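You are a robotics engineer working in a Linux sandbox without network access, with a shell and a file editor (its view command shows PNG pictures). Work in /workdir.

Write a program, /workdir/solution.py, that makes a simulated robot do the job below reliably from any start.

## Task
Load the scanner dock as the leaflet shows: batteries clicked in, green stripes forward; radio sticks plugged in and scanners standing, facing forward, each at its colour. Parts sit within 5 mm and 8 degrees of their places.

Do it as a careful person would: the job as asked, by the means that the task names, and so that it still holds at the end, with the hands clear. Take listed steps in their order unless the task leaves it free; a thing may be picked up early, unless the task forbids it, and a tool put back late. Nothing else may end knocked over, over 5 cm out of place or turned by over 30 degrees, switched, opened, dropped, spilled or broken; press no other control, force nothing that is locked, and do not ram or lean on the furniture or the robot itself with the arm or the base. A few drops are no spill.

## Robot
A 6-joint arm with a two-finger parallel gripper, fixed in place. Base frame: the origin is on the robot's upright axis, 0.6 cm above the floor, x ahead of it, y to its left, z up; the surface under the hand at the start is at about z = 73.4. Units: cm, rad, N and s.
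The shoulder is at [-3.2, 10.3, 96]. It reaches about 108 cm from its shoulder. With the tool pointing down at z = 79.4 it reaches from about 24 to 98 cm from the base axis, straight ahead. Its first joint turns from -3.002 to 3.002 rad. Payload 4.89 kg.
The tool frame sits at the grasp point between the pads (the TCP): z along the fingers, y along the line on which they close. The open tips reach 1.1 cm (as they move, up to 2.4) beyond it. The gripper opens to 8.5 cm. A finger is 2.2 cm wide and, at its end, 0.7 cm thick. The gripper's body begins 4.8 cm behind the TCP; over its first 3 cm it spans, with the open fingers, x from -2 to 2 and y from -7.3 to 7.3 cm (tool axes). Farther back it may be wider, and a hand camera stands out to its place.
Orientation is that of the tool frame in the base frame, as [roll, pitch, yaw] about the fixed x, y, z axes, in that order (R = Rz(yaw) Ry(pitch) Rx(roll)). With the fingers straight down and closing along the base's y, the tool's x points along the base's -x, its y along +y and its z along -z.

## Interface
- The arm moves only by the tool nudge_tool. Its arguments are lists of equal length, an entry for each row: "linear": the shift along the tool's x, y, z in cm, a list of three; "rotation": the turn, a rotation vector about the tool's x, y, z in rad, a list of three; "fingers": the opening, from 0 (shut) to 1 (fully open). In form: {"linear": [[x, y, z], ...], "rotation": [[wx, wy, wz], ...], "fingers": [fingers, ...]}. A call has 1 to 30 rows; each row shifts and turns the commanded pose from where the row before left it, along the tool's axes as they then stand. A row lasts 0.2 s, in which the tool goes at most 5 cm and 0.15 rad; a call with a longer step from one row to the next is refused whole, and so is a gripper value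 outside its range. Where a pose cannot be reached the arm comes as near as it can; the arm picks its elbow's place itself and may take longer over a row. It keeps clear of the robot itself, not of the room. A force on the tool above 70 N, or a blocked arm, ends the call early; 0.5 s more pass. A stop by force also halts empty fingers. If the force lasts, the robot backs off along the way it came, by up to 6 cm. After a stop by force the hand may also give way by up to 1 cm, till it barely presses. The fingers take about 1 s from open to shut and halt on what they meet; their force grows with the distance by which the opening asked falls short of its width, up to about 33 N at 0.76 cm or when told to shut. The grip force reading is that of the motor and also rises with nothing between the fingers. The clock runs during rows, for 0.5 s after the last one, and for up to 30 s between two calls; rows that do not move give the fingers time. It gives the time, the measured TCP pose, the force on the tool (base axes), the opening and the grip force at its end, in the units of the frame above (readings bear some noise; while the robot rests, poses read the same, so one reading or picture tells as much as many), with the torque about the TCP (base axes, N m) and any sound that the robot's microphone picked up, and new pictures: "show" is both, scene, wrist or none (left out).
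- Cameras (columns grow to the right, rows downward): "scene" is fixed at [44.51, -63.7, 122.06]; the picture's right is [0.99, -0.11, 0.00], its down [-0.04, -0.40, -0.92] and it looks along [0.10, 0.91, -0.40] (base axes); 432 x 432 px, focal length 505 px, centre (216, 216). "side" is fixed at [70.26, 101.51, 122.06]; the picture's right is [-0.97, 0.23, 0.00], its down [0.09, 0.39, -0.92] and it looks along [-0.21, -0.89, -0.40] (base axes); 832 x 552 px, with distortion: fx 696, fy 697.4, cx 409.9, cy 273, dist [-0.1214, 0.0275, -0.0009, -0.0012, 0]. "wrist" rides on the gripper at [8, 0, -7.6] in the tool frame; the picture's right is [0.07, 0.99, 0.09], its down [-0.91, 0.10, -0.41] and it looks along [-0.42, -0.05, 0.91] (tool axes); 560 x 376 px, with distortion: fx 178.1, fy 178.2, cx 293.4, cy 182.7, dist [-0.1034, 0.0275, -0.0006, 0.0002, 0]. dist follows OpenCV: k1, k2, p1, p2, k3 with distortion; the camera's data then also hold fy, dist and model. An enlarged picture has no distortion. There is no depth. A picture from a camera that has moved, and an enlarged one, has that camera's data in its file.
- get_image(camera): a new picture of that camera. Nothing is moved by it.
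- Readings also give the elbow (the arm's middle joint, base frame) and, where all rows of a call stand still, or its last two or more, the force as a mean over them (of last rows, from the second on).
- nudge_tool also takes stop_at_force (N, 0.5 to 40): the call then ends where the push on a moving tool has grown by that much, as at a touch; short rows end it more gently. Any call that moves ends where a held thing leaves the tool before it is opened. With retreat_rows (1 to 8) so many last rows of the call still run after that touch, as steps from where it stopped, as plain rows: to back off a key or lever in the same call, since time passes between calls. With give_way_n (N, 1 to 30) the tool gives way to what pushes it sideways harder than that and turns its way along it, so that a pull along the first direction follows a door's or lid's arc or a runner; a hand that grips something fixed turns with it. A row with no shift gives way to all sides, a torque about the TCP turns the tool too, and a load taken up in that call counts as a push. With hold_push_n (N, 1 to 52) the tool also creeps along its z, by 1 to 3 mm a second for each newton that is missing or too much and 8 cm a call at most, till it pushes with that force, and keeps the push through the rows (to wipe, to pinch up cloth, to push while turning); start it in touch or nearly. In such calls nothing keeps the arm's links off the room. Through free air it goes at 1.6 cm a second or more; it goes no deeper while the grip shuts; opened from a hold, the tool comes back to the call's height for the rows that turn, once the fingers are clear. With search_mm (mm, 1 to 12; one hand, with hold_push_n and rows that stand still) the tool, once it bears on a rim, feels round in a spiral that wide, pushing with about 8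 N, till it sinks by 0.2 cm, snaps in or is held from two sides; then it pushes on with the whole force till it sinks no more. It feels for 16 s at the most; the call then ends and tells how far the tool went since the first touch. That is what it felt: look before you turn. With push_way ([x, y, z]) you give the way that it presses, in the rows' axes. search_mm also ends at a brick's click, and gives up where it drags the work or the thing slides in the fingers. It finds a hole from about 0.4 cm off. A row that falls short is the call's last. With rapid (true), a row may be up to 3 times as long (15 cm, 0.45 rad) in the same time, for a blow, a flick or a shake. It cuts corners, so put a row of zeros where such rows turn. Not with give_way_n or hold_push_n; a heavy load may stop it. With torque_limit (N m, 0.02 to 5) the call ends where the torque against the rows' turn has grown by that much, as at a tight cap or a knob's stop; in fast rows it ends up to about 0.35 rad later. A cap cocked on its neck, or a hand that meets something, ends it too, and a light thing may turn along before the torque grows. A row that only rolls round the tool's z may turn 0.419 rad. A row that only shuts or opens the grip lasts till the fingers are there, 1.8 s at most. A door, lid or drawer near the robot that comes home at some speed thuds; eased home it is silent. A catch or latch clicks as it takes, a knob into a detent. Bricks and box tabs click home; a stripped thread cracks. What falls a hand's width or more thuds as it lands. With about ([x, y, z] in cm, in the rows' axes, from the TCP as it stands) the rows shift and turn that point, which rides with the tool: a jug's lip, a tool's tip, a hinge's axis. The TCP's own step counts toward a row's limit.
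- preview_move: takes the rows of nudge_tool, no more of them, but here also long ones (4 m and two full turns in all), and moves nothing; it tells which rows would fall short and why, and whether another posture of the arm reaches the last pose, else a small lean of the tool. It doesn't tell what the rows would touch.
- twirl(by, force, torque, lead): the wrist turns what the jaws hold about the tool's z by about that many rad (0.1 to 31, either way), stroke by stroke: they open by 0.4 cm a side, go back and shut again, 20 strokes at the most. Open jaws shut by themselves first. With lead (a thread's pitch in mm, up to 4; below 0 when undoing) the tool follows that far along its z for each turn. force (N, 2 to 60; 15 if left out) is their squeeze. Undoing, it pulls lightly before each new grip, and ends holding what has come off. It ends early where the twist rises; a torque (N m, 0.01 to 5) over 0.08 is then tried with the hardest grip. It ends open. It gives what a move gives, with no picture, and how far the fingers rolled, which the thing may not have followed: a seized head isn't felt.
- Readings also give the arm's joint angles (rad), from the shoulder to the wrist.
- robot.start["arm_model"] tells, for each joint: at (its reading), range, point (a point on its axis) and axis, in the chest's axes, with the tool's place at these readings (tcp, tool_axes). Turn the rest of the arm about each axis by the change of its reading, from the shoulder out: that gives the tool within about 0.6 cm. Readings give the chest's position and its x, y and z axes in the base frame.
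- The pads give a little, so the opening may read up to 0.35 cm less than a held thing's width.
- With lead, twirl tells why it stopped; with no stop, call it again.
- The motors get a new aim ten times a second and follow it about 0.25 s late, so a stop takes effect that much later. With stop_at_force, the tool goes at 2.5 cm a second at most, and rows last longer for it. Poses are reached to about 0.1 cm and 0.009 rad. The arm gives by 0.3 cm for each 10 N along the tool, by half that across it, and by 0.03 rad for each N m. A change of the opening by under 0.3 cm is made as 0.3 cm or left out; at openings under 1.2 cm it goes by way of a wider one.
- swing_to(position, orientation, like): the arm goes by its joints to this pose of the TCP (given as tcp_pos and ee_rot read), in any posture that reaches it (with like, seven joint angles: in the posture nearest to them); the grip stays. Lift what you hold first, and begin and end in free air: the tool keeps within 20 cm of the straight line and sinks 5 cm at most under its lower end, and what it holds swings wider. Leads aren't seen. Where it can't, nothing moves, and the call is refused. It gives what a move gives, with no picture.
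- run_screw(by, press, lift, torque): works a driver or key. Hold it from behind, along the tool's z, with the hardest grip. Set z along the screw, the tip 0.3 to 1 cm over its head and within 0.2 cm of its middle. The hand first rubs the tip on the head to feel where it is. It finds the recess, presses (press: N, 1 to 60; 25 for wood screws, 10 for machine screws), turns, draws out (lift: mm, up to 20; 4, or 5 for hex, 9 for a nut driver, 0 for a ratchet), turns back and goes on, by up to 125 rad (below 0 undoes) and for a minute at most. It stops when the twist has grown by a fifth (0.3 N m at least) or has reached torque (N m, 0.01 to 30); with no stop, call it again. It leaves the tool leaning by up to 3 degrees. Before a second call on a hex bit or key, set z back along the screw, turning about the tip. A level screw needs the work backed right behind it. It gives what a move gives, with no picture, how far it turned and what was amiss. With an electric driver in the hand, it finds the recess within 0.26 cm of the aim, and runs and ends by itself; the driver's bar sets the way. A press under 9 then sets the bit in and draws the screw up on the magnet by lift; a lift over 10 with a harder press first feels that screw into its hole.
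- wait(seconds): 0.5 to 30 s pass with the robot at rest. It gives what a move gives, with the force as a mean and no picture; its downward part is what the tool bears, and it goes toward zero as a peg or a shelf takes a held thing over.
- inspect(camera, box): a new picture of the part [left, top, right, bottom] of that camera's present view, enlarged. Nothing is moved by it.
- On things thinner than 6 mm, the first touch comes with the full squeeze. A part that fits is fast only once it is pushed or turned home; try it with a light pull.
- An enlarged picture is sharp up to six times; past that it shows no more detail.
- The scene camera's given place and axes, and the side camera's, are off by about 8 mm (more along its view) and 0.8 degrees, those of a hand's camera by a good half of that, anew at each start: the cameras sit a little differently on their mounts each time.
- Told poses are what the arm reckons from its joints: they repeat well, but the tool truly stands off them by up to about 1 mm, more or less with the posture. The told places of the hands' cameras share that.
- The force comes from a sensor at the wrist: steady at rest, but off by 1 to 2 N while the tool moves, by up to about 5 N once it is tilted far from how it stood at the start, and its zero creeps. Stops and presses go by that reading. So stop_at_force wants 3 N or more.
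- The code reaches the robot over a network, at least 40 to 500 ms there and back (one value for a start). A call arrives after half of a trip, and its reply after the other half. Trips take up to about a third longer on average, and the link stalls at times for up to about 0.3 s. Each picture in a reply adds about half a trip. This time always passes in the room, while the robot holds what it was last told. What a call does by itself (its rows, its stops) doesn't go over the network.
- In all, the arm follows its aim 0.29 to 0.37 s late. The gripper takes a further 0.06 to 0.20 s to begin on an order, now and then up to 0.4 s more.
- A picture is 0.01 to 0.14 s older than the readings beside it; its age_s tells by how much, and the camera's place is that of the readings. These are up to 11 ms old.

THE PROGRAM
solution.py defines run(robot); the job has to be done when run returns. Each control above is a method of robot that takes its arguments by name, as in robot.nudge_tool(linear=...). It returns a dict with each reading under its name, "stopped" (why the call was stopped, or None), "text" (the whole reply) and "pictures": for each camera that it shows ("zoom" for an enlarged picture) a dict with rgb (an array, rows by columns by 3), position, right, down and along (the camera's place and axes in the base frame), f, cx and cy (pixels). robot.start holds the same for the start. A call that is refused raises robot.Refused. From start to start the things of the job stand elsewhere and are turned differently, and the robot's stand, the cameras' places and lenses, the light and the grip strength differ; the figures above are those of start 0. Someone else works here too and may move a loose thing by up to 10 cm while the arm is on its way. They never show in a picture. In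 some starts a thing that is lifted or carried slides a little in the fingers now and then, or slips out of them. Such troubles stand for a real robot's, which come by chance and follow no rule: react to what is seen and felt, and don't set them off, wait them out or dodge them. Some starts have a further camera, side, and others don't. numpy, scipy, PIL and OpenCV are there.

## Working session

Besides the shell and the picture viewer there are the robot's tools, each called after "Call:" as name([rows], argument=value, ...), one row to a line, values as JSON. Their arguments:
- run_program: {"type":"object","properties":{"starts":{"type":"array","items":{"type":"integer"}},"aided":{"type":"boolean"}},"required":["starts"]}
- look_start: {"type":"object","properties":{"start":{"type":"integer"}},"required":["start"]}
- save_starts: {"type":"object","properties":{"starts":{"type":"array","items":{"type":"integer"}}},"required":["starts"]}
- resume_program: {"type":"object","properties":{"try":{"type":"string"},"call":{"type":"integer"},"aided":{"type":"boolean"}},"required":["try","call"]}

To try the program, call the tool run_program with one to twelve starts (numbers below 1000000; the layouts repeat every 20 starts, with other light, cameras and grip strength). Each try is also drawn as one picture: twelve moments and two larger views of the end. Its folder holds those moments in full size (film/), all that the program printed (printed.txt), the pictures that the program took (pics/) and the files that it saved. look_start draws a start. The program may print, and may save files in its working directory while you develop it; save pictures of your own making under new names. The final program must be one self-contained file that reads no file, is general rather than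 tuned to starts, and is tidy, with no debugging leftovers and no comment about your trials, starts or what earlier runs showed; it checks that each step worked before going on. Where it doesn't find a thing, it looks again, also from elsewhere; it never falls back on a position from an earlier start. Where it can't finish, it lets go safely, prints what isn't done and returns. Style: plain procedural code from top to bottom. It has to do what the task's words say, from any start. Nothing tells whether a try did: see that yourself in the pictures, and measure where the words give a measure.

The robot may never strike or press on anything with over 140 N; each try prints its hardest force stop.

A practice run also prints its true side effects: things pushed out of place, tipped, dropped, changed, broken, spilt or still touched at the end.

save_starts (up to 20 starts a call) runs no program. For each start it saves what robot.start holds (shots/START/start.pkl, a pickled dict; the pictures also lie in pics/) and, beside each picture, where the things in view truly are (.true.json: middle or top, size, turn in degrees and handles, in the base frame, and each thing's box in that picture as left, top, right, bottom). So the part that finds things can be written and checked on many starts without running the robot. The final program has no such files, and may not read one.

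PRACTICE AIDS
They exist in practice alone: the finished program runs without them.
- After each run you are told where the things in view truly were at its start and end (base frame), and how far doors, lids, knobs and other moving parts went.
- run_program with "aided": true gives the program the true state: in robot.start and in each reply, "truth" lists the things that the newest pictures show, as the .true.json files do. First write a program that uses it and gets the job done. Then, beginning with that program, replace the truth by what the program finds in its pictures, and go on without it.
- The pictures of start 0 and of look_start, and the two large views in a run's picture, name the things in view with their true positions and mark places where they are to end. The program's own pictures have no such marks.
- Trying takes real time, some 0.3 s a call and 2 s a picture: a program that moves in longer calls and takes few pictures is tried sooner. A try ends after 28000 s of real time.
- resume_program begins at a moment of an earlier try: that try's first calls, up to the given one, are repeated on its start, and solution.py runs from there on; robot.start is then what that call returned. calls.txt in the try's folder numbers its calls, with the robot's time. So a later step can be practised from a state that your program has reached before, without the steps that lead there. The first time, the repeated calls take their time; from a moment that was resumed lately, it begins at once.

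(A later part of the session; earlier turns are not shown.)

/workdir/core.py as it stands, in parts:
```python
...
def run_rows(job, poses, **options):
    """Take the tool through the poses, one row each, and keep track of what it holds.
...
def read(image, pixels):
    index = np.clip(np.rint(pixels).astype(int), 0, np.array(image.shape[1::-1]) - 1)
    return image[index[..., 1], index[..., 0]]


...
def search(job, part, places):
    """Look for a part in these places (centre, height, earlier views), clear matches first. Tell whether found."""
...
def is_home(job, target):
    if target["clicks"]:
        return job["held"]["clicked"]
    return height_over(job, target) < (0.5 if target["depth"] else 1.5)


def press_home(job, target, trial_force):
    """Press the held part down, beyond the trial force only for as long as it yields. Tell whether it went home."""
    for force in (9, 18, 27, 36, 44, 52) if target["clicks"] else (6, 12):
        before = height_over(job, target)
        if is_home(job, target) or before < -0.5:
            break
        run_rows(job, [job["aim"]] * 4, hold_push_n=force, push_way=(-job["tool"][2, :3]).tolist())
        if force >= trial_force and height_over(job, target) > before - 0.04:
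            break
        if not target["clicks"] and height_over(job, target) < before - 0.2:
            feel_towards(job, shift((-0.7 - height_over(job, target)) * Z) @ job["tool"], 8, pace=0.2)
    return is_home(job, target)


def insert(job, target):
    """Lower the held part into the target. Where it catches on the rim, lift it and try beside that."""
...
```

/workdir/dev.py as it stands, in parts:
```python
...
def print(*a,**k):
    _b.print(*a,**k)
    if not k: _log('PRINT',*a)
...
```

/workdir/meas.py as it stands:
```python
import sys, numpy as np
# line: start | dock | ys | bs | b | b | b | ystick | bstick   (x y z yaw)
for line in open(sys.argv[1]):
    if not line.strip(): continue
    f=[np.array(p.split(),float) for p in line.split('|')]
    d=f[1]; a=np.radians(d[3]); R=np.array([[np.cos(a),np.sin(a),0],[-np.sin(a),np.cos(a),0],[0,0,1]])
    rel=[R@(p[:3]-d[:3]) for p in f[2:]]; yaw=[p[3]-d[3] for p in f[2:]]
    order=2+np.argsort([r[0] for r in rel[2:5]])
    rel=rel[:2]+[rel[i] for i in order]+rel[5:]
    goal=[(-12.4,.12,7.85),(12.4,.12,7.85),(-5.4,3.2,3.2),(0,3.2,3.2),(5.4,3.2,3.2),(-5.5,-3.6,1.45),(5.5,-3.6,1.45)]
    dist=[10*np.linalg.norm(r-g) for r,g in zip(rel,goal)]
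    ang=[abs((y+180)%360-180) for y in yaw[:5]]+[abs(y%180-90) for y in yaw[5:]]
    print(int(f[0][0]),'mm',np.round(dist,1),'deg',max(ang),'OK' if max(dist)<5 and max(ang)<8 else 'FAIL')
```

```bash
cd /workdir && cat > t038.txt <<'E'
301|59.8 -32.7 76.9 143|69.6 -40.2 84.8 144|49.7 -25.5 84.7 143|53.5 -32.1 80.1 143|57.9 -35.3 80.1 144|62.2 -38.5 80.1 144|66.3 -33.1 78.4 53|57.5 -26.6 78.4 -127
302|71.4 -26.6 78.0 -124|78.5 -16.4 85.9 -124|64.7 -37.0 85.9 -124|77.1 -23.9 81.2 -123|71.1 -32.9 81.2 -124|74.1 -28.4 81.2 -124|71.5 -20.0 79.5 -33|65.4 -29.2 79.5 -33
303|69.3 12.9 77.5 -78|66.8 25.1 85.4 -78|72.1 0.8 85.4 -78|71.3 18.9 80.7 -78|73.6 8.3 80.7 -78|72.4 13.6 80.7 -78|64.6 17.5 79.0 -168|67.0 6.8 79.0 -168
304|70.2 -30.0 78.0 -140|79.7 -22.1 85.8 -139|60.8 -38.2 85.8 -140|76.4 -29.0 81.2 -140|68.2 -36.0 81.2 -139|72.3 -32.5 81.2 -140|72.0 -23.7 79.4 130|63.7 -30.9 79.4 130
305|60.1 35.7 77.6 -97|61.7 48.1 85.5 -97|58.7 23.4 85.5 -97|62.5 30.0 80.8 -97|63.9 40.7 80.8 -97|63.2 35.3 80.8 -97|57.2 41.6 79.1 173|55.8 30.7 79.1 173
306|65.0 -35.5 78.2 34|54.7 -42.4 86.1 35|75.1 -28.5 86.1 34|58.7 -35.9 81.4 34|67.6 -29.9 81.6 34|63.2 -32.9 81.4 34|62.5 -41.6 79.7 124|71.6 -35.4 79.7 124
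307|59.3 -35.8 76.7 -141|68.9 -28.1 84.5 -140|49.9 -43.7 84.5 -141|57.2 -41.7 79.9 -141|61.3 -38.2 79.9 -140|65.5 -34.8 79.9 -141|61.3 -29.5 78.1 -50|52.8 -36.5 78.1 -51
308|72.7 -33.3 76.8 -126|80.1 -23.3 84.6 -126|65.5 -43.5 84.6 -126|75.3 -35.2 80.0 -126|72.1 -39.6 80.0 -126|78.4 -30.9 80.0 -126|73.0 -26.7 78.2 -36|66.6 -35.6 78.2 -36
309|76.1 -34.5 77.9 -125|83.3 -24.4 85.7 -125|69.1 -44.8 85.7 -125|81.8 -31.9 81.1 -125|75.6 -40.8 81.2 -125|78.7 -36.4 81.1 -125|76.3 -28.0 79.4 145|70.0 -37.0 79.3 -35
310|62.7 30.3 78.2 -107|66.5 42.1 86.0 -107|59.2 18.4 86.0 -107|67.3 34.6 81.4 -107|65.7 29.4 81.4 -107|64.2 24.2 81.4 -107|60.8 36.6 79.6 -17|57.7 26.1 79.6 163
E
python meas.py t038.txt; cat dev.py | head -120; cat core.py dev.py > solution.py
```

```text
301 mm [0.8 2.1 0.1 0.5 1.1 0.8 1.2] deg 1.0 OK
302 mm [0.8 1.5 0.3 0.5 0.7 0.6 0.9] deg 1.0 OK
303 mm [0.8 1.2 0.5 0.5 0.5 0.7 1. ] deg 0.0 OK
304 mm [0.9 1.5 0.2 0.6 1.1 1.1 1.4] deg 1.0 OK
305 mm [1.2 0.6 0.5 0.8 1.3 0.5 0.8] deg 0.0 OK
306 mm [0.9 1.3 0.5 0.5 2.3 0.8 0.6] deg 1.0 OK
307 mm [1.2 1.7 0.9 0.9 0.8 0.7 0.7] deg 1.0 OK
308 mm [0.6 1.1 1.1 0.2 0.5 0.6 0.8] deg 0.0 OK
309 mm [0.5 0.9 0.2 0.7 1.1 0.9 0.8] deg 0.0 OK
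310 mm [0.8 0.5 0.8 0.7 0.2 0.8 0.7] deg 0.0 OK


# ======== dev wrapper
import pickle as _pk, time as _time, traceback as _tb
_D={'pics':[], 'truth':{}, 'job':None,'t':0}
def _log(*a):
    with open('out.txt','a') as f: print('%6.1f'%_D['t'],*a,file=f)
_KNOWN=('t:','tcp_pos','ee_rot','ft_force','mean force','wrist_torque','width','grip_force','joint','elbow','chest')
_TN={'dock':'scanner dock','tray':'battery holder','holder':'scanner holder','yellow stick':'yellow radio stick','blue stick':'blue radio stick','yellow scanner':'yellow stocktake scanner','blue scanner':'blue stocktake scanner'}
_TC={'dock':(0,0,3.3),'tray':(0,0,1.3),'holder':(0,0,1.7),'stick':(0,0,2.45),'battery':(0,0,3.3),'scanner':(0,-2.08,7.95)}
def _err(th):
    c=apply(th['pose'],_TC[th['kind']]); s='%s yaw %.1f tilt %.1f'%(np.round(c,2),np.degrees(heading(th['pose'][:3,0])),np.degrees(np.arccos(min(1,th['pose'][2,2]))))
    ts=[t for t in _D['truth'] if t['name']==_TN.get(th['name'],'scanner battery')]
    if not ts: return s
    t=min(ts,key=lambda t:norm(c-t['centre']))
    return s+' ERR %s yaw %.1f truetilt %s'%(np.round(c-t['centre'],2),(np.degrees(heading(th['pose'][:3,0]))-t['yaw']+180)%360-180,t['tilt'])
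def _wrap(name,after=None,before=None):
    f=globals()[name]
    def g(*a,**k):
        if before: before(*a,**k)
        r=f(*a,**k)
        if after: after(r,*a,**k)
        return r
    globals()[name]=g
def _snapshot(job):
    j={k:v for k,v in job.items() if k not in('robot','lens','things','held','records')}
    j['things']={n:{k:v for k,v in t.items() if k not in('solids','marks')} for n,t in job['things'].items()}
    j['held']=job['held']['name'] if job['held'] else None
    return j
def _a_rows(r,job,poses,**k):
    _D['t']=r['t']
    x=[('TOUCH' if 'as much as was asked' in l else l) for l in r['text'].split('\n') if not l.startswith(_KNOWN)]
    if x or 'hold_push_n' in k: _log('      rows',{a:b for a,b in k.items() if a!='push_way'},r['tcp_pos'],r['ft_force'],r['width'],x, '%s h=%.2f'%(np.round((job['held']['pose']-target_pose(job,_D['target']))[:3,3]*(1,1,0)@job['tool'][:3,:2],2),height_over(job,_D['target'])) if job['held'] and 'target' in _D else '')
_wrap('run_rows',_a_rows)
_wrap('develop',lambda r,job,p:_D['pics'].append((p,_snapshot(job),_D['truth'])))
_wrap('refine',lambda r,job,th,views,*a,**k:_D.setdefault('sup',[]).append(round(float(r),2)))
def _sup():
    s=_D.pop('sup',[])
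    return 'pic%d sup%s'%(len(_D['pics'])-1,s if len(s)<6 else [s[0],'..',max(s[1:])])
_wrap('detect',lambda r,job,g,*a:_D.setdefault('det',[]).append(round(float(r[0][0]),2) if r else None))
_wrap('find_fixture',lambda r,job,kind,*a:_log('find',kind,r,_D.pop('det',[]),_sup(),_err(job['things'][kind]) if r else ''))
_wrap('match_fallen',lambda r,job,p,v,c:_log('fallen',np.round(c,2).tolist(),max(filter(None,_D.pop('det',[])),default=0),_sup(),['%.2f '%x['support']+_err(x) for x in r],'cpu %.0f'%_time.process_time()))
_wrap('record_table',lambda r,job:_log('recorded',_sup()))
_wrap('calibrate',lambda r,job:_log('calib',job['calibrated'],_sup(),np.round(job['mount_error'][:3,3],2),np.round(rotation_of(job['mount_error']),4),_err(job['things']['dock'])))
_wrap('examine',lambda r,job,p:_log('examine',p['name'],r,p.get('front_known'),_sup(),_err(p),'seat %.2f %.3f'%seat_error(job,p)))
_wrap('plan',lambda r,job,p:_log('   plan pitch %.0f width %.1f open %.1f'%(np.degrees(np.arcsin(np.clip(r[0][2,0],-1,1))),r[1],r[2]),r[3]['fixture'],np.round(r[3]['place'][:3,3],1),[np.round([*posture(job,e),overhang(job,e)],1).tolist() for e in (p['pose']@r[0],target_pose(job,r[3])@r[0])]))
def _ih(p): return '%s %s'%(np.round(p['in_hand'][:3,3],2),np.round(np.degrees(p['in_hand'][:2,2]),1))
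_wrap('pick',lambda r,job,p,*a:_log('   picked',_sup(),job['width'],_ih(p)))
_wrap('check_grip',lambda r,job:_log('   grip',_sup(),_ih(job['held']),_err(job['held'])))
_wrap('hover',lambda r,job,t:_log('   hover',_sup(),_err(job['things'][t['fixture']]) if t['fixture'] in job['things'] else ''),lambda job,t:_D.update(target=t))
_wrap('insert',lambda r,job,t:_log('   inserted',job['held']['clicked'],'h=%.2f'%height_over(job,t)))
import builtins as _b
def print(*a,**k):
    _b.print(*a,**k)
    if not k: _log('PRINT',*a)
_run=run
def run(robot):
    class R:
        start=robot.start; Refused=robot.Refused
        def __getattr__(s,n):
            def f(**k):
                r=getattr(robot,n)(**k)
                if 'left the tool' in str(r.get('stopped')) or (r.get('heard') and n!='nudge_tool'): _log('!!!',n,r.get('tcp_pos'),r.get('stopped'),r.get('heard'))
                if r.get('truth'): _D['truth']=r['truth']
                return r
            return f
    t=_time.process_time()
    try: _run(R())
    except Exception: _log(_tb.format_exc()); print('CRASH')
    _log('cpu',_time.process_time()-t)
    _pk.dump(_D['pics'],open('views.pkl','wb'))
```

Call:
run_program(starts=[306], aided=true)

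```text
start 306: the program ran to its end; ended at 498 s after 286 calls; force stops 0; side effects: none; picture: runs/039_start306/film.png
truly, at the start (base frame, cm): scanner dock middle [65.0, -35.5, 78.2], turned 34.0 degrees; yellow stocktake scanner middle [84.2, -21.2, 83.5], turned -114.0 degrees; blue stocktake scanner middle [88.1, -12.4, 83.5], turned -114.0 degrees; scanner battery middle [47.5, -57.8, 78.8], turned 49.0 degrees; scanner battery middle [44.0, -61.8, 78.8], turned -131.0 degrees; scanner battery middle [40.4, -65.9, 78.8], turned 49.0 degrees; yellow radio stick middle [37.2, -60.5, 78.0], turned 49.0 degrees; blue radio stick middle [41.8, -55.2, 78.0], turned 49.0 degrees; battery holder middle [41.7, -59.9, 76.2], turned -131.0 degrees
truly, at the end (base frame, cm): scanner dock middle [65.0, -35.5, 78.2], turned 34.0 degrees; yellow stocktake scanner middle [54.6, -42.3, 86.1], turned 34.0 degrees; blue stocktake scanner middle [75.1, -28.3, 86.1], turned 34.0 degrees; scanner battery middle [58.7, -35.9, 81.4], turned 34.0 degrees; scanner battery middle [67.6, -29.9, 81.4], turned 35.0 degrees; scanner battery middle [63.2, -32.9, 81.4], turned 34.0 degrees; yellow radio stick middle [62.5, -41.6, 79.7], turned 124.0 degrees; blue radio stick middle [71.6, -35.4, 79.7], turned 124.0 degrees; scanner dock leaflet middle [83.2, -53.9, 88.2], turned -135.0 degrees; scanner holder middle [88.0, -17.7, 76.6], turned -114.0 degrees; battery holder middle [41.7, -59.9, 76.2], turned -131.0 degrees
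All parts are seated in the dock.
```

```bash
cd /workdir && cp core.py solution.py; grep -v "^ *[0-9.]* find\|recorded" runs/039_start306/out.txt | cut -c1-260 | head -60; echo; diff <(cut -d' ' -f4 runs/038_start306/calls.txt) <(cut -d' ' -f4 runs/039_start306/calls.txt); paste runs/038_start306/calls.txt runs/039_start306/calls.txt | sed -n 58,135p
```

```text
  33.9 calib True pic7 sup[0.98, '..', 0.98] [-0.44  0.2  -0.23] [-0.0031  0.0033  0.0031] [ 65.   -35.54  78.22] yaw 34.4 tilt 0.0 ERR [ 0.   -0.04  0.02] yaw 0.4 truetilt 0
 105.0 examine battery 1 True True pic19 sup[0.9, 0.86] [ 47.56 -57.79  78.79] yaw 49.4 tilt 0.2 ERR [ 0.06  0.01 -0.01] yaw 0.4 truetilt 0 seat 24.67 0.262
 105.0    plan pitch 0 width 2.0 open 4.4 dock [-5.4  3.2  3.2] [[21.0, 1.1, 0.0, 0.0], [27.9, 1.7, 0.0, 0.0]]
 115.9    picked pic20 sup[0.92] 1.99 [0.09 0.   6.04] [ 0.1 -0. ]
 123.3    grip pic22 sup[0.94] [ 0.09 -0.    5.84] [ 0.1 -0. ] [ 60.99 -39.19  87.23] yaw 34.6 tilt 0.1 ERR [-0.01  0.01  0.23] yaw -0.4 truetilt 0
 123.3    hover pic23 sup[0.94] [ 65.01 -35.55  78.22] yaw 34.4 tilt 0.0 ERR [ 0.01 -0.05  0.02] yaw 0.4 truetilt 0
 131.0       rows {'stop_at_force': 5} [58.71, -35.96, 85.76] [-1.0, 0.1, 0.2] 1.99 ['TOUCH'] [ 0.05 -0.  ] h=1.80
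 132.6       rows {'hold_push_n': 9} [58.69, -35.98, 85.26] [-0.9, 0.6, 3.3] 1.99 [] [0.03 0.  ] h=1.30
 134.2       rows {'hold_push_n': 18} [58.68, -35.96, 84.93] [-2.2, 2.7, 15.6] 1.99 [] [ 0.04 -0.02] h=0.97
 135.8       rows {'hold_push_n': 27} [58.66, -36.0, 84.17] [-5.6, 3.9, 22.9] 1.99 ['heard: snap'] [ 0.02 -0.01] h=0.21
 135.8    inserted True h=0.21
 149.9 examine battery 1 True True pic25 sup[0.65, '..', 0.78] [ 58.74 -35.96  81.41] yaw 34.1 tilt 0.2 ERR [0.04 0.04 0.01] yaw 0.1 truetilt 0 seat 0.02 0.007
 159.8 examine battery 2 True True pic27 sup[0.94, 0.96] [ 44.   -61.82  78.86] yaw -131.1 tilt 0.2 ERR [ 0.   -0.02  0.06] yaw -0.1 truetilt 0 seat 34.80 2.889
 159.8    plan pitch 0 width 2.0 open 4.4 dock [5.4 3.2 3.2] [[19.7, 1.1, 0.0, 0.0], [23.2, -1.2, 0.0, 0.0]]
 170.3    picked pic28 sup[0.85] 1.99 [0.05 0.   6.04] [ 0.1 -0. ]
 180.4    grip pic30 sup[0.93] [0.05 0.   5.94] [ 0.1 -0. ] [ 69.92 -33.16  87.14] yaw 34.7 tilt 0.2 ERR [ 0.02 -0.06  0.14] yaw -0.3 truetilt 0
 180.4    hover pic31 sup[0.94] [ 65.01 -35.53  78.21] yaw 34.4 tilt 0.0 ERR [ 0.01 -0.03  0.01] yaw 0.4 truetilt 0
 188.1       rows {'stop_at_force': 5} [67.71, -29.8, 85.61] [0.3, 0.0, -2.8] 1.99 ['TOUCH'] [ 0.   -0.02] h=1.57
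 189.7       rows {'hold_push_n': 9} [67.71, -29.79, 85.1] [-1.6, 1.3, 6.1] 1.99 [] [-0.01 -0.01] h=1.06
 191.3       rows {'hold_push_n': 18} [67.7, -29.8, 84.36] [-1.7, 1.0, 8.0] 1.99 [] [ 0.01 -0.01] h=0.32
 192.9       rows {'hold_push_n': 27} [67.72, -29.81, 84.21] [-3.0, 5.4, 26.6] 1.99 ['heard: snap'] [-0.01 -0.03] h=0.17
 192.9    inserted True h=0.17
 209.2 examine battery 2 True True pic33 sup[0.75, 0.83] [ 67.65 -29.83  81.45] yaw 34.6 tilt 0.6 ERR [0.05 0.07 0.05] yaw -0.4 truetilt 0 seat 0.06 0.012
 218.2 examine battery 3 True True pic35 sup[0.92, 0.91] [ 40.45 -65.91  78.82] yaw 49.2 tilt 0.4 ERR [ 0.05 -0.01  0.02] yaw 0.2 truetilt 0 seat 40.20 0.258
 218.2    plan pitch 0 width 2.0 open 4.4 dock [0.  3.2 3.2] [[17.7, 1.0, 0.0, 0.0], [25.7, 1.8, 0.0, 0.0]]
 228.9    picked pic36 sup[0.92] 1.99 [0.05 0.   6.06] [-0. -0.]
 236.7    grip pic38 sup[0.96] [0.05 0.   6.11] [-0. -0.] [ 65.48 -36.23  87.02] yaw 34.5 tilt 0.3 ERR [ 0.08  0.07 -0.08] yaw 0.5 truetilt 0
 236.7    hover pic39 sup[0.95] [ 65.01 -35.55  78.2 ] yaw 34.4 tilt 0.0 ERR [ 0.01 -0.05  0.  ] yaw 0.4 truetilt 0
 244.5       rows {'stop_at_force': 5} [63.15, -32.91, 85.65] [1.1, -1.1, -2.2] 1.99 ['TOUCH'] [ 0.   -0.01] h=1.44
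 246.1       rows {'hold_push_n': 9} [63.14, -32.9, 85.13] [-1.2, 0.6, 4.6] 1.99 [] [ 0.   -0.02] h=0.92
 247.7       rows {'hold_push_n': 18} [63.14, -32.91, 84.88] [-2.4, 2.6, 16.1] 1.99 [] [-0.   -0.02] h=0.67
 249.3       rows {'hold_push_n': 27} [63.19, -32.92, 84.2] [-3.8, 4.3, 24.6] 1.99 ['heard: snap'] [0.   0.01] h=-0.01
 249.3    inserted True h=-0.01
 262.8 examine battery 3 True True pic41 sup[0.74, '..', 0.82] [ 63.19 -32.91  81.43] yaw 34.5 tilt 0.5 ERR [-0.01 -0.01  0.03] yaw 0.5 truetilt 0 seat 0.05 0.009
 273.0 examine blue stick True True pic43 sup[0.96] [ 41.77 -55.24  78.03] yaw -130.8 tilt 0.1 ERR [-0.03 -0.04  0.03] yaw -179.8 truetilt 0 seat 35.84 1.312
 273.0    plan pitch 0 width 1.1 open 3.5 dock [ 5.5 -3.6  2.3] [[26.6, 1.1, 0.0, 0.0], [17.5, 0.3, 0.0, 0.0]]
 283.6    picked pic44 sup[0.88] 1.08 [ 0.02 -0.    4.86] [0.1 0. ]
 293.8    grip pic46 sup[0.92] [ 0.02 -0.    5.01] [0.1 0. ] [ 71.56 -35.46  83.36] yaw -55.6 tilt 0.1 ERR [ 0.06  0.04 -0.14] yaw -179.6 truetilt 0
 293.8    hover pic47 sup[0.98] [ 64.98 -35.53  78.22] yaw 34.4 tilt 0.0 ERR [-0.02 -0.03  0.02] yaw 0.4 truetilt 0
 299.5       rows {'stop_at_force': 5} [71.66, -35.46, 82.91] [-0.5, -0.2, 2.0] 1.08 ['TOUCH'] [-0.09  0.03] h=0.68
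 301.1       rows {'hold_push_n': 9} [71.64, -35.43, 82.81] [-0.9, 0.9, 6.7] 1.08 [] [-0.06  0.03] h=0.58
 302.7       rows {'hold_push_n': 18} [71.64, -35.4, 82.6] [-2.9, 3.0, 18.0] 1.08 [] [-0.04  0.05] h=0.37
 304.3       rows {'hold_push_n': 27} [71.63, -35.42, 82.13] [-5.1, 3.5, 25.2] 1.08 ['heard: snap'] [-0.06  0.03] h=-0.10
 304.3    inserted True h=-0.10
 320.2 examine blue stick True True pic49 sup[0.91] [ 71.58 -35.41  79.68] yaw -55.3 tilt 0.0 ERR [-0.02 -0.01 -0.02] yaw -179.3 truetilt 0 seat 0.04 0.005
 333.6 examine yellow stick True True pic51 sup[0.96] [ 37.19 -60.51  78.04] yaw -131.0 tilt 0.1 ERR [-0.01 -0.01  0.04] yaw 180.0 truetilt 0 seat 31.62 1.316
 333.6    plan pitch 0 width 1.1 open 3.5 dock [-5.5 -3.6  2.3] [[24.3, 1.0, 0.0, 0.0], [21.9, 0.1, 0.0, 0.0]]
 344.3    picked pic52 sup[0.89] 1.08 [ 0.07 -0.    4.89] [0.1 0. ]
 354.3    grip pic54 sup[0.89] [ 0.07 -0.    4.84] [0.1 0. ] [ 62.5  -41.52  83.69] yaw -55.2 tilt 0.1 ERR [-0.    0.08  0.09] yaw 179.8 truetilt 0
 354.3    hover pic55 sup[0.96] [ 64.97 -35.52  78.24] yaw 34.4 tilt 0.0 ERR [-0.03 -0.02  0.04] yaw 0.4 truetilt 0
 359.8       rows {'stop_at_force': 5} [62.57, -41.65, 83.0] [0.2, -0.7, 2.1] 1.08 ['TOUCH'] [-0.02  0.05] h=0.92
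 361.4       rows {'hold_push_n': 9} [62.55, -41.67, 82.91] [-0.8, 0.4, 7.8] 1.08 [] [-0.03  0.02] h=0.83
 362.9       rows {'hold_push_n': 18} [62.58, -41.68, 82.83] [-3.0, 2.6, 17.4] 1.08 [] [-0.05  0.04] h=0.75
 364.5       rows {'hold_push_n': 27} [62.57, -41.68, 82.16] [-2.0, 1.9, 16.4] 1.08 ['heard: snap'] [-0.04  0.03] h=0.08
 364.5    inserted True h=0.08
 374.5 examine yellow stick True True pic57 sup[0.92] [ 62.48 -41.62  79.68] yaw -55.6 tilt 0.1 ERR [-0.02 -0.02 -0.02] yaw -179.6 truetilt 0 seat 0.03 0.002
 380.8 examine yellow scanner True True pic59 sup[0.76] [ 84.21 -21.17  83.49] yaw -113.8 tilt 0.4 ERR [ 0.01  0.03 -0.01] yaw 0.2 truetilt 0 seat 37.74 2.586
 380.8    plan pitch 45 width 3.3 open 5.7 dock [-12.4   2.2   3.2] [[12.4, 1.2, 0.7, 0.0], [18.9, -1.1, 0.6, 0.0]]
 399.1    picked pic60 sup[0.76] 3.29 [-3.61 -0.64  7.24] [40.4  6.8]
 399.1    grip pic61 sup[0.65, '..', 0.65] [-3.56 -0.63  7.26] [40.2  6.7] [ 84.16 -21.07  88.49] yaw -114.2 tilt 0.3 ERR [-0.04  0.13 -0.01] yaw -0.2 truetilt 0

11d10
< nudge_tool
45a45
> nudge_tool
47a48
> nudge_tool
78a80
> nudge_tool
109a112,113
> nudge_tool
> nudge_tool
250d253
< nudge_tool
58 108.9 s inspect	58 109.2 s nudge_tool
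59 111.7 s nudge_tool	59 109.3 s inspect
60 113.5 s nudge_tool	60 112.1 s nudge_tool
61 115.3 s nudge_tool	61 113.9 s nudge_tool
62 116.5 s nudge_tool	62 115.9 s nudge_tool
63 119.3 s nudge_tool	63 117.1 s nudge_tool
64 119.5 s inspect	64 119.9 s nudge_tool
65 121.8 s nudge_tool	65 120.1 s inspect
66 122.8 s nudge_tool	66 121.5 s nudge_tool
67 122.9 s inspect	67 123.3 s nudge_tool
68 123.2 s inspect	68 123.5 s inspect
69 125.9 s nudge_tool	69 123.9 s inspect
70 127.3 s nudge_tool	70 126.5 s nudge_tool
71 130.7 s nudge_tool	71 127.9 s nudge_tool
72 132.3 s nudge_tool	72 131.0 s nudge_tool
73 133.8 s nudge_tool	73 132.6 s nudge_tool
74 135.4 s nudge_tool	74 134.2 s nudge_tool
75 138.1 s nudge_tool	75 135.8 s nudge_tool
76 139.7 s nudge_tool	76 138.2 s nudge_tool
77 140.7 s nudge_tool	77 139.8 s nudge_tool
78 146.4 s nudge_tool	78 140.8 s nudge_tool
79 146.6 s inspect	79 141.8 s nudge_tool
80 148.5 s nudge_tool	80 147.6 s nudge_tool
81 148.7 s inspect	81 147.8 s inspect
82 155.3 s nudge_tool	82 149.9 s nudge_tool
83 156.3 s nudge_tool	83 150.1 s inspect
84 156.5 s inspect	84 156.6 s nudge_tool
85 158.4 s nudge_tool	85 157.5 s nudge_tool
86 158.6 s inspect	86 157.7 s inspect
87 161.3 s nudge_tool	87 159.8 s nudge_tool
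88 162.5 s nudge_tool	88 160.0 s inspect
89 162.7 s inspect	89 162.6 s nudge_tool
90 165.4 s nudge_tool	90 163.8 s nudge_tool
91 167.2 s nudge_tool	91 164.0 s inspect
92 168.9 s nudge_tool	92 166.7 s nudge_tool
93 170.1 s nudge_tool	93 168.5 s nudge_tool
94 175.5 s nudge_tool	94 170.3 s nudge_tool
95 175.7 s inspect	95 171.5 s nudge_tool
96 176.9 s nudge_tool	96 176.9 s nudge_tool
97 179.1 s nudge_tool	97 177.1 s inspect
98 179.3 s inspect	98 178.2 s nudge_tool
99 179.6 s inspect	99 180.4 s nudge_tool
100 182.2 s nudge_tool	100 180.6 s inspect
101 183.6 s nudge_tool	101 180.9 s inspect
102 186.8 s nudge_tool	102 183.5 s nudge_tool
103 188.4 s nudge_tool	103 184.9 s nudge_tool
104 190.0 s nudge_tool	104 188.1 s nudge_tool
105 192.0 s nudge_tool	105 189.7 s nudge_tool
106 193.6 s nudge_tool	106 191.3 s nudge_tool
107 194.8 s nudge_tool	107 192.9 s nudge_tool
108 196.2 s nudge_tool	108 195.5 s nudge_tool
109 198.8 s nudge_tool	109 197.1 s nudge_tool
110 199.1 s inspect	110 198.1 s nudge_tool
111 200.4 s nudge_tool	111 199.3 s nudge_tool
112 202.2 s nudge_tool	112 200.7 s nudge_tool
113 204.8 s nudge_tool	113 203.3 s nudge_tool
114 204.9 s inspect	114 203.5 s inspect
115 211.5 s nudge_tool	115 204.8 s nudge_tool
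116 212.5 s nudge_tool	116 206.6 s nudge_tool
117 212.7 s inspect	117 209.2 s nudge_tool
118 214.6 s nudge_tool	118 209.4 s inspect
119 214.8 s inspect	119 215.1 s nudge_tool
120 217.4 s nudge_tool	120 216.1 s nudge_tool
121 218.6 s nudge_tool	121 216.3 s inspect
122 218.8 s inspect	122 218.2 s nudge_tool
123 221.5 s nudge_tool	123 218.4 s inspect
124 223.3 s nudge_tool	124 221.1 s nudge_tool
125 225.1 s nudge_tool	125 222.2 s nudge_tool
126 226.3 s nudge_tool	126 222.4 s inspect
127 229.2 s nudge_tool	127 225.1 s nudge_tool
128 229.4 s inspect	128 226.9 s nudge_tool
129 230.7 s nudge_tool	129 228.9 s nudge_tool
130 232.9 s nudge_tool	130 230.1 s nudge_tool
131 233.1 s inspect	131 233.1 s nudge_tool
132 233.4 s inspect	132 233.2 s inspect
133 236.0 s nudge_tool	133 234.4 s nudge_tool
134 237.4 s nudge_tool	134 236.7 s nudge_tool
135 240.8 s nudge_tool	135 236.8 s inspect
```

```bash
cd /workdir && python - <<'E'
import glob,re,pickle,numpy as np
# distribution of final battery / stick heights over the aided dev runs (from logged truth)
hs=[];ss=[]
for d in sorted(glob.glob('runs/0[23]*_start*')):
    try: txt=open(d+'/out.txt').read()
    except: continue
    if 'All parts are seated' not in txt: continue
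    cur=None
    for l in txt.split('\n'):
        m=re.search(r'examine (\w+ \w+)',l)
        if m: cur=m.group(1)
        m=re.search(r'inserted True h=(-?[\d.]+)',l)
        if m: (hs if 'battery' in cur else ss).append(float(m.group(1)))
print(len(hs),np.percentile(hs,[0,5,25,50,75,95,99,100]))
print(len(ss),np.percentile(ss,[0,5,25,50,75,95,99,100]))
E
grep -h -i "snap\|click" runs/036_start121/out.txt | cut -c1-250
```

```text
146 [-0.68   -0.05    0.      0.05    0.09    0.2675  0.4405  0.51  ]
90 [-0.2    -0.11   -0.0375  0.015   0.06    0.12    0.1865  0.32  ]
 125.2       rows {'hold_push_n': 18} [62.23, -38.51, 82.55] [-1.7, 1.5, 8.1] 1.99 ['heard: snap'] [-0.02  0.04] h=0.01
 174.4       rows {'hold_push_n': 18} [57.84, -35.26, 82.4] [-2.7, 1.8, 13.9] 1.99 ['heard: snap'] [-0.03  0.03] h=-0.05
 222.3       rows {'hold_push_n': 27} [53.56, -32.1, 82.38] [-1.2, 1.1, 15.8] 1.99 ['heard: snap'] [-0.03  0.01] h=-0.07
 270.4       rows {'hold_push_n': 27} [66.31, -33.1, 80.32] [-1.6, 2.1, 21.5] 1.07 ['heard: snap'] [-0.04  0.07] h=-0.09
 331.3       rows {'hold_push_n': 27} [57.55, -26.49, 80.35] [-2.6, 1.7, 23.5] 1.07 ['heard: snap'] [-0.02  0.07] h=-0.05
```

```bash
cd /workdir && cat > solution.py <<'E'
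import numpy as np
def run(robot):
    def show(tag,r):
        t=robot.get_image(camera="wrist").get("truth",[])
        b=[x['centre'] for x in t if x['name']=='scanner battery' and abs(x['centre'][0]-67.6)<1]
        print(tag,r['tcp_pos'],r['ft_force'],r['width'],r.get('heard'),b)
    show('start',robot.start)
    z=[[0,0,0]]
    r=robot.nudge_tool(linear=[[0,0,-0.1]]*5+z*2,rotation=z*7,fingers=[0]*7,stop_at_force=14); show('light pull',r)
    for f in (18,18,27):
        r=robot.nudge_tool(linear=z*4,rotation=z*4,fingers=[0]*4,hold_push_n=f); show('press %d'%f,r)
    r=robot.nudge_tool(linear=z*2,rotation=z*2,fingers=[0.5]*2); show('open',r)
    r=robot.nudge_tool(linear=[[0,0,-1.5]]*4,rotation=z*4,fingers=[0.5]*4); show('away',r)
E
```

```text
(no output)
```

Call:
resume_program(try="038_start306", call=104, aided=true)

```text
start 306: the program ran to its end; ended at 203 s after 13 calls; force stops 0; side effects: none; picture: runs/040_start306/film.png
truly, at the start (base frame, cm): scanner dock middle [65.0, -35.5, 78.2], turned 34.0 degrees; yellow stocktake scanner middle [84.2, -21.2, 83.5], turned -114.0 degrees; blue stocktake scanner middle [88.1, -12.4, 83.5], turned -114.0 degrees; scanner battery middle [47.5, -57.8, 78.8], turned 49.0 degrees; scanner battery middle [44.0, -61.8, 78.8], turned -131.0 degrees; scanner battery middle [40.4, -65.9, 78.8], turned 49.0 degrees; yellow radio stick middle [37.2, -60.5, 78.0], turned 49.0 degrees; blue radio stick middle [41.8, -55.2, 78.0], turned 49.0 degrees; battery holder middle [41.7, -59.9, 76.2], turned -131.0 degrees
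truly, at the end (base frame, cm): scanner dock middle [65.0, -35.5, 78.2], turned 34.0 degrees; yellow stocktake scanner middle [84.2, -21.2, 83.5], turned -114.0 degrees; blue stocktake scanner middle [88.1, -12.4, 83.5], turned -114.0 degrees; scanner battery middle [58.7, -35.9, 81.4], turned 34.0 degrees; scanner battery middle [67.6, -29.9, 81.4], turned 34.0 degrees; scanner battery middle [40.4, -65.9, 78.8], turned 49.0 degrees; yellow radio stick middle [37.2, -60.5, 78.0], turned 49.0 degrees; blue radio stick middle [41.8, -55.2, 78.0], turned 49.0 degrees; scanner holder middle [88.0, -17.7, 76.6], turned -114.0 degrees; scanner dock leaflet middle [83.2, -53.9, 88.2], turned -135.0 degrees; battery holder middle [41.7, -59.9, 76.2], turned -131.0 degrees
start [67.76, -29.76, 84.3] [-1.5, 1.6, 7.7] 1.99 snap [[67.6, -29.8, 81.6]]
light pull [67.76, -29.76, 84.3] [0.6, 0.3, -5.6] 1.99 None [[67.6, -29.8, 81.6]]
press 18 [67.75, -29.77, 84.18] [-4.0, 4.3, 16.8] 1.99 None [[67.6, -29.9, 81.4]]
press 18 [67.75, -29.77, 84.17] [-5.6, 2.9, 17.3] 1.99 None [[67.6, -29.9, 81.4]]
press 27 [67.75, -29.77, 84.17] [-6.5, 5.1, 27.3] 1.99 None [[67.6, -29.9, 81.4]]
open [67.75, -29.77, 84.17] [0.0, 0.5, 0.5] 4.28 None [[67.6, -29.9, 81.4]]
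away [67.75, -29.78, 88.79] [0.2, -0.3, -0.1] 4.28 None [[67.6, -29.9, 81.4]]
```

```bash
cd /workdir && python - <<'E'
s=open('core.py').read()
old='''def press_home(job, target, trial_force):
    """Press the held part down, beyond the trial force only for as long as it yields. Tell whether it went home."""
'''
new='''def press_down(job, force):
    run_rows(job, [job["aim"]] * 4, hold_push_n=force, push_way=(-job["tool"][2, :3]).tolist())


def press_home(job, target, trial_force):
    """Press the held part down, beyond the trial force only for as long as it yields. Tell whether it went home.

    A catch takes a little before the part is fully down, so one more press follows the click.
    """
'''
assert old in s
old2='''        run_rows(job, [job["aim"]] * 4, hold_push_n=force, push_way=(-job["tool"][2, :3]).tolist())
        if force >= trial_force'''
assert old2 in s
s=s.replace(old2,'''        press_down(job, force)
        if force >= trial_force''').replace(old,new)
old3='''@ job["tool"], 8, pace=0.2)
    return is_home(job, target)
'''
assert old3 in s
s=s.replace(old3,'''@ job["tool"], 8, pace=0.2)
    if target["clicks"] and is_home(job, target):
        press_down(job, 25)
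    return is_home(job, target)
''')
open('core.py','w').write(s)
E
diff core_036.py core.py; cat mkdrop.sh drop.py; sh mkdrop.sh scanner; tail -5 solution.py
```

```text
1217a1218,1221
> def press_down(job, force):
>     run_rows(job, [job["aim"]] * 4, hold_push_n=force, push_way=(-job["tool"][2, :3]).tolist())
> 
> 
1219c1223,1226
<     """Press the held part down, beyond the trial force only for as long as it yields. Tell whether it went home."""
---
>     """Press the held part down, beyond the trial force only for as long as it yields. Tell whether it went home.
> 
>     A catch takes a little before the part is fully down, so one more press follows the click.
>     """
1224c1231
<         run_rows(job, [job["aim"]] * 4, hold_push_n=force, push_way=(-job["tool"][2, :3]).tolist())
---
>         press_down(job, force)
1228a1236,1237
>     if target["clicks"] and is_home(job, target):
>         press_down(job, 25)
(cat core.py drop.py dev.py; echo "_DROP='$1'.split()"; echo "_la=load_all"; echo "load_all=lambda job,kind:_la(job,kind) if kind in '${2:-$1}' else []") > solution.py


# ======== dev fault injection
_hover=hover
_rng=None
def hover(job,target):
    global _rng
    if _rng is None: _rng=np.random.default_rng(int(job['table']*1e4))
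    part=job['held']
    if part['kind'] in _DROP and not part.get('_dropped'):
        part['_dropped']=True
        goal=shift((target['depth']+3)*Z)@target_pose(job,target)@inv(part['in_hand'])
        h=skyline(job,job['tool'][:3,3],goal[:3,3])+2.5+hang(job,goal)
        up=lambda p: within_reach(job,shift(max(h-p[2,3],0)*Z)@p)
        move(job,up(job['tool']))
        poses=line(job,job['aim'],up(goal),4)[:30]
        run_rows(job,poses[:_rng.integers(1,len(poses)+1)])
        job['held']=None; set_fingers(job,job['width']+1)
        raise RuntimeError('DROPPED at %s'%np.round(part['pose'][:3,3],1))
    return _hover(job,target)
    _log('cpu',_time.process_time()-t)
    _pk.dump(_D['pics'],open('views.pkl','wb'))
_DROP='scanner'.split()
_la=load_all
load_all=lambda job,kind:_la(job,kind) if kind in 'scanner' else []
```

Call:
run_program(starts=[147,140,153,156], aided=true)

```text
start 147: the program ran to its end; ended at 478 s after 231 calls; force stops 0; side effects: none; picture: runs/041_start147/film.png
truly, at the start (base frame, cm): scanner dock middle [59.3, -35.8, 76.8], turned -141.0 degrees; yellow stocktake scanner middle [90.3, -13.8, 82.0], turned -157.0 degrees; blue stocktake scanner middle [81.4, -17.5, 82.0], turned -157.0 degrees; scanner battery middle [41.1, -54.7, 77.4], turned -144.0 degrees; scanner battery middle [36.9, -58.0, 77.4], turned -143.0 degrees; scanner battery middle [32.7, -61.4, 77.4], turned 39.0 degrees; yellow radio stick middle [35.9, -51.2, 76.5], turned -141.0 degrees; blue radio stick middle [30.4, -55.5, 76.5], turned -141.0 degrees; battery holder middle [35.0, -55.7, 74.8], turned -141.0 degrees
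truly, at the end (base frame, cm): scanner dock middle [59.3, -35.8, 76.8], turned -141.0 degrees; yellow stocktake scanner middle [69.0, -27.9, 84.6], turned -141.0 degrees; blue stocktake scanner middle [49.9, -43.7, 84.6], turned -141.0 degrees; scanner battery middle [41.1, -54.7, 77.4], turned -144.0 degrees; scanner battery middle [36.9, -58.0, 77.4], turned -143.0 degrees; scanner battery middle [32.7, -61.4, 77.4], turned 39.0 degrees; yellow radio stick middle [35.9, -51.2, 76.5], turned -141.0 degrees; blue radio stick middle [30.4, -55.5, 76.5], turned -141.0 degrees; scanner dock leaflet middle [70.8, -57.2, 86.7], turned -140.0 degrees; battery holder middle [35.0, -55.7, 74.8], turned -141.0 degrees
blue scanner: DROPPED at [ 65.1 -33.7  92.4]
yellow scanner: DROPPED at [ 73.2 -27.5  83. ]
All parts are seated in the dock.

start 140: the program ran to its end; ended at 2323 s after 593 calls; force stops 0; side effects: none; picture: runs/041_start140/film.png
truly, at the start (base frame, cm): scanner dock middle [66.6, 19.4, 77.5], turned 99.0 degrees; yellow stocktake scanner middle [63.1, 44.9, 82.8], turned -94.0 degrees; blue stocktake scanner middle [63.9, 54.5, 82.8], turned -94.0 degrees; scanner battery middle [63.5, -6.0, 78.1], turned 94.0 degrees; scanner battery middle [63.9, -11.4, 78.1], turned -86.0 degrees; scanner battery middle [64.3, -16.8, 78.1], turned 94.0 degrees; yellow radio stick middle [58.1, -15.3, 77.3], turned 94.0 degrees; blue radio stick middle [57.6, -8.4, 77.3], turned 94.0 degrees; battery holder middle [60.9, -11.6, 75.5], turned -86.0 degrees; duster middle [41.0, -50.9, 76.3], its own corners [[39.5, -53.0, 74.5], [50.3, -58.4, 74.5], [41.2, -35.8, 74.8], [25.4, -50.5, 74.7]], 37% lying open
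truly, at the end (base frame, cm): scanner dock middle [66.6, 19.4, 77.5], turned 99.0 degrees; yellow stocktake scanner middle [72.8, 30.2, 79.1], turned 164.0 degrees; blue stocktake scanner middle [64.4, 31.6, 85.4], turned 99.0 degrees; scanner battery middle [63.5, -6.0, 78.1], turned 94.0 degrees; scanner battery middle [63.9, -11.4, 78.1], turned -86.0 degrees; scanner battery middle [64.3, -16.8, 78.1], turned 94.0 degrees; yellow radio stick middle [58.1, -15.3, 77.3], turned 94.0 degrees; blue radio stick middle [57.6, -8.4, 77.3], turned 94.0 degrees; scanner dock leaflet middle [90.7, 26.8, 87.5], turned -85.0 degrees; battery holder middle [60.9, -11.6, 75.5], turned -86.0 degrees; scanner holder middle [65.5, 49.5, 75.9], turned -94.0 degrees
65.8 14.2 93.2]
yellow scanner: the arm did not reach its goal
yellow scanner: the arm did not reach its goal
yellow scanner: the arm did not reach its goal
yellow scanner: the arm did not reach its goal
yellow scanner: the arm did not reach its goal
yellow scanner: the arm did not reach its goal
yellow scanner: the arm did not reach its goal
yellow scanner: the arm did not reach its goal
yellow scanner: the arm did not reach its goal
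yellow scanner: the arm did not reach its goal
blue scanner: DROPPED at [62.7 33.6 85.8]
yellow scanner: the arm was stopped in row 7: the force on the tool changed by as much as was asked; the commanded pose now lies on the row's line, as far along as the tool got
yellow scanner: the arm was stopped in row 7: the force on the tool changed by as much as was asked; the commanded pose now lies on the row's line, as far along as the tool got
yellow scanner: the arm was stopped in row 7: the force on the tool changed by as much as was asked; the commanded pose now lies on the row's line, as far along as the tool got
yellow scanner: the arm was stopped in row 7: the force on the tool changed by as much as was asked; the commanded pose now lies on the row's line, as far along as the tool got
yellow scanner: the arm was stopped in row 7: the force on the tool changed by as much as was asked; the commanded pose now lies on the row's line, as far along as the tool got
yellow scanner: the arm was stopped in row 7: the force on the tool changed by as much as was asked; the commanded pose now lies on the row's line, as far along as the tool got
yellow scanner: the arm was stopped in row 7: the force on the tool changed by as much as was asked; the commanded pose now lies on the row's line, as far along as the tool got
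yellow scanner: the arm was stopped in row 7: the force on the tool changed by as much as was asked; the commanded pose now lies on the row's line, as far along as the tool got
yellow scanner: the arm was stopped in row 7: the force on the tool changed by as much as was asked; the commanded pose now lies on the row's line, as far along as the tool got
yellow scanner: the arm was stopped in row 7: the force on the tool changed by as much as was asked; the commanded pose now lies on the row's line, as far along as the tool got
yellow scanner: the arm was stopped in row 7: the force on the tool changed by as much as was asked; the commanded pose now lies on the row's line, as far along as the tool got
Not done: yellow scanner

start 153: the program ran to its end; ended at 251 s after 128 calls; force stops 0; side effects: none; picture: runs/041_start153/film.png
truly, at the start (base frame, cm): scanner dock middle [69.4, -19.3, 77.8], turned -134.0 degrees; yellow stocktake scanner middle [88.6, 8.4, 83.0], turned -114.0 degrees; blue stocktake scanner middle [84.7, -0.4, 83.0], turned -114.0 degrees; scanner battery middle [55.0, -41.4, 78.4], turned 48.0 degrees; scanner battery middle [51.4, -45.5, 78.4], turned -132.0 degrees; scanner battery middle [47.9, -49.5, 78.4], turned 48.0 degrees; yellow radio stick middle [44.6, -44.1, 77.5], turned -135.0 degrees; blue radio stick middle [49.3, -38.9, 77.5], turned 48.0 degrees; battery holder middle [49.2, -43.5, 75.8], turned -132.0 degrees; duster middle [14.3, -66.5, 76.5], its own corners [[11.9, -67.5, 74.7], [17.9, -77.9, 74.7], [22.6, -53.9, 75.0], [1.4, -57.7, 74.9]], 37% lying open
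truly, at the end (base frame, cm): scanner dock middle [69.4, -19.3, 77.8], turned -134.0 degrees; yellow stocktake scanner middle [78.2, -10.6, 85.6], turned -134.0 degrees; blue stocktake scanner middle [60.9, -28.4, 85.6], turned -134.0 degrees; scanner battery middle [55.0, -41.4, 78.4], turned 48.0 degrees; scanner battery middle [51.4, -45.5, 78.4], turned -132.0 degrees; scanner battery middle [47.9, -49.5, 78.4], turned 48.0 degrees; yellow radio stick middle [44.6, -44.1, 77.5], turned -135.0 degrees; blue radio stick middle [49.3, -38.9, 77.5], turned 48.0 degrees; scanner dock leaflet middle [92.3, -31.7, 87.7], turned -126.0 degrees; battery holder middle [49.2, -43.5, 75.8], turned -132.0 degrees; scanner holder middle [88.5, 3.2, 76.2], turned -114.0 degrees
blue scanner: DROPPED at [ 74.5 -15.7  93.5]
yellow scanner: DROPPED at [ 79.6 -11.8  84. ]
All parts are seated in the dock.

start 156: the program ran to its end; ended at 401 s after 213 calls; force stops 0; side effects: wj scanner yellow was dropped, not set down; wj scanner blue was dropped, not set down; picture: runs/041_start156/film.png
truly, at the start (base frame, cm): scanner dock middle [64.5, 23.8, 77.7], turned -127.0 degrees; yellow stocktake scanner middle [67.2, 47.0, 82.9], turned -94.0 degrees; blue stocktake scanner middle [67.8, 56.6, 82.9], turned -94.0 degrees; scanner battery middle [72.4, -3.0, 78.3], turned 98.0 degrees; scanner battery middle [73.2, -8.4, 78.3], turned -82.0 degrees; scanner battery middle [73.9, -13.7, 78.3], turned 98.0 degrees; yellow radio stick middle [67.7, -12.7, 77.4], turned -85.0 degrees; blue radio stick middle [66.8, -5.8, 77.4], turned 98.0 degrees; battery holder middle [70.2, -8.8, 75.7], turned -82.0 degrees
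truly, at the end (base frame, cm): scanner dock middle [64.5, 23.8, 77.7], turned -127.0 degrees; yellow stocktake scanner middle [72.0, 33.7, 85.5], turned -127.0 degrees; blue stocktake scanner middle [57.2, 13.9, 85.5], turned -127.0 degrees; scanner battery middle [72.4, -3.0, 78.3], turned 98.0 degrees; scanner battery middle [73.2, -8.4, 78.3], turned -82.0 degrees; scanner battery middle [73.9, -13.7, 78.3], turned 98.0 degrees; yellow radio stick middle [67.7, -12.7, 77.4], turned -85.0 degrees; blue radio stick middle [66.8, -5.8, 77.4], turned 98.0 degrees; scanner dock leaflet middle [91.6, 13.6, 87.7], turned -91.0 degrees; battery holder middle [70.2, -8.8, 75.7], turned -82.0 degrees; scanner holder middle [69.6, 51.7, 76.1], turned -94.0 degrees
yellow scanner: it slid too far in the fingers
yellow scanner: DROPPED at [72.  38.3 93.4]
blue scanner: DROPPED at [65.8 43.6 96. ]
All parts are seated in the dock.
```

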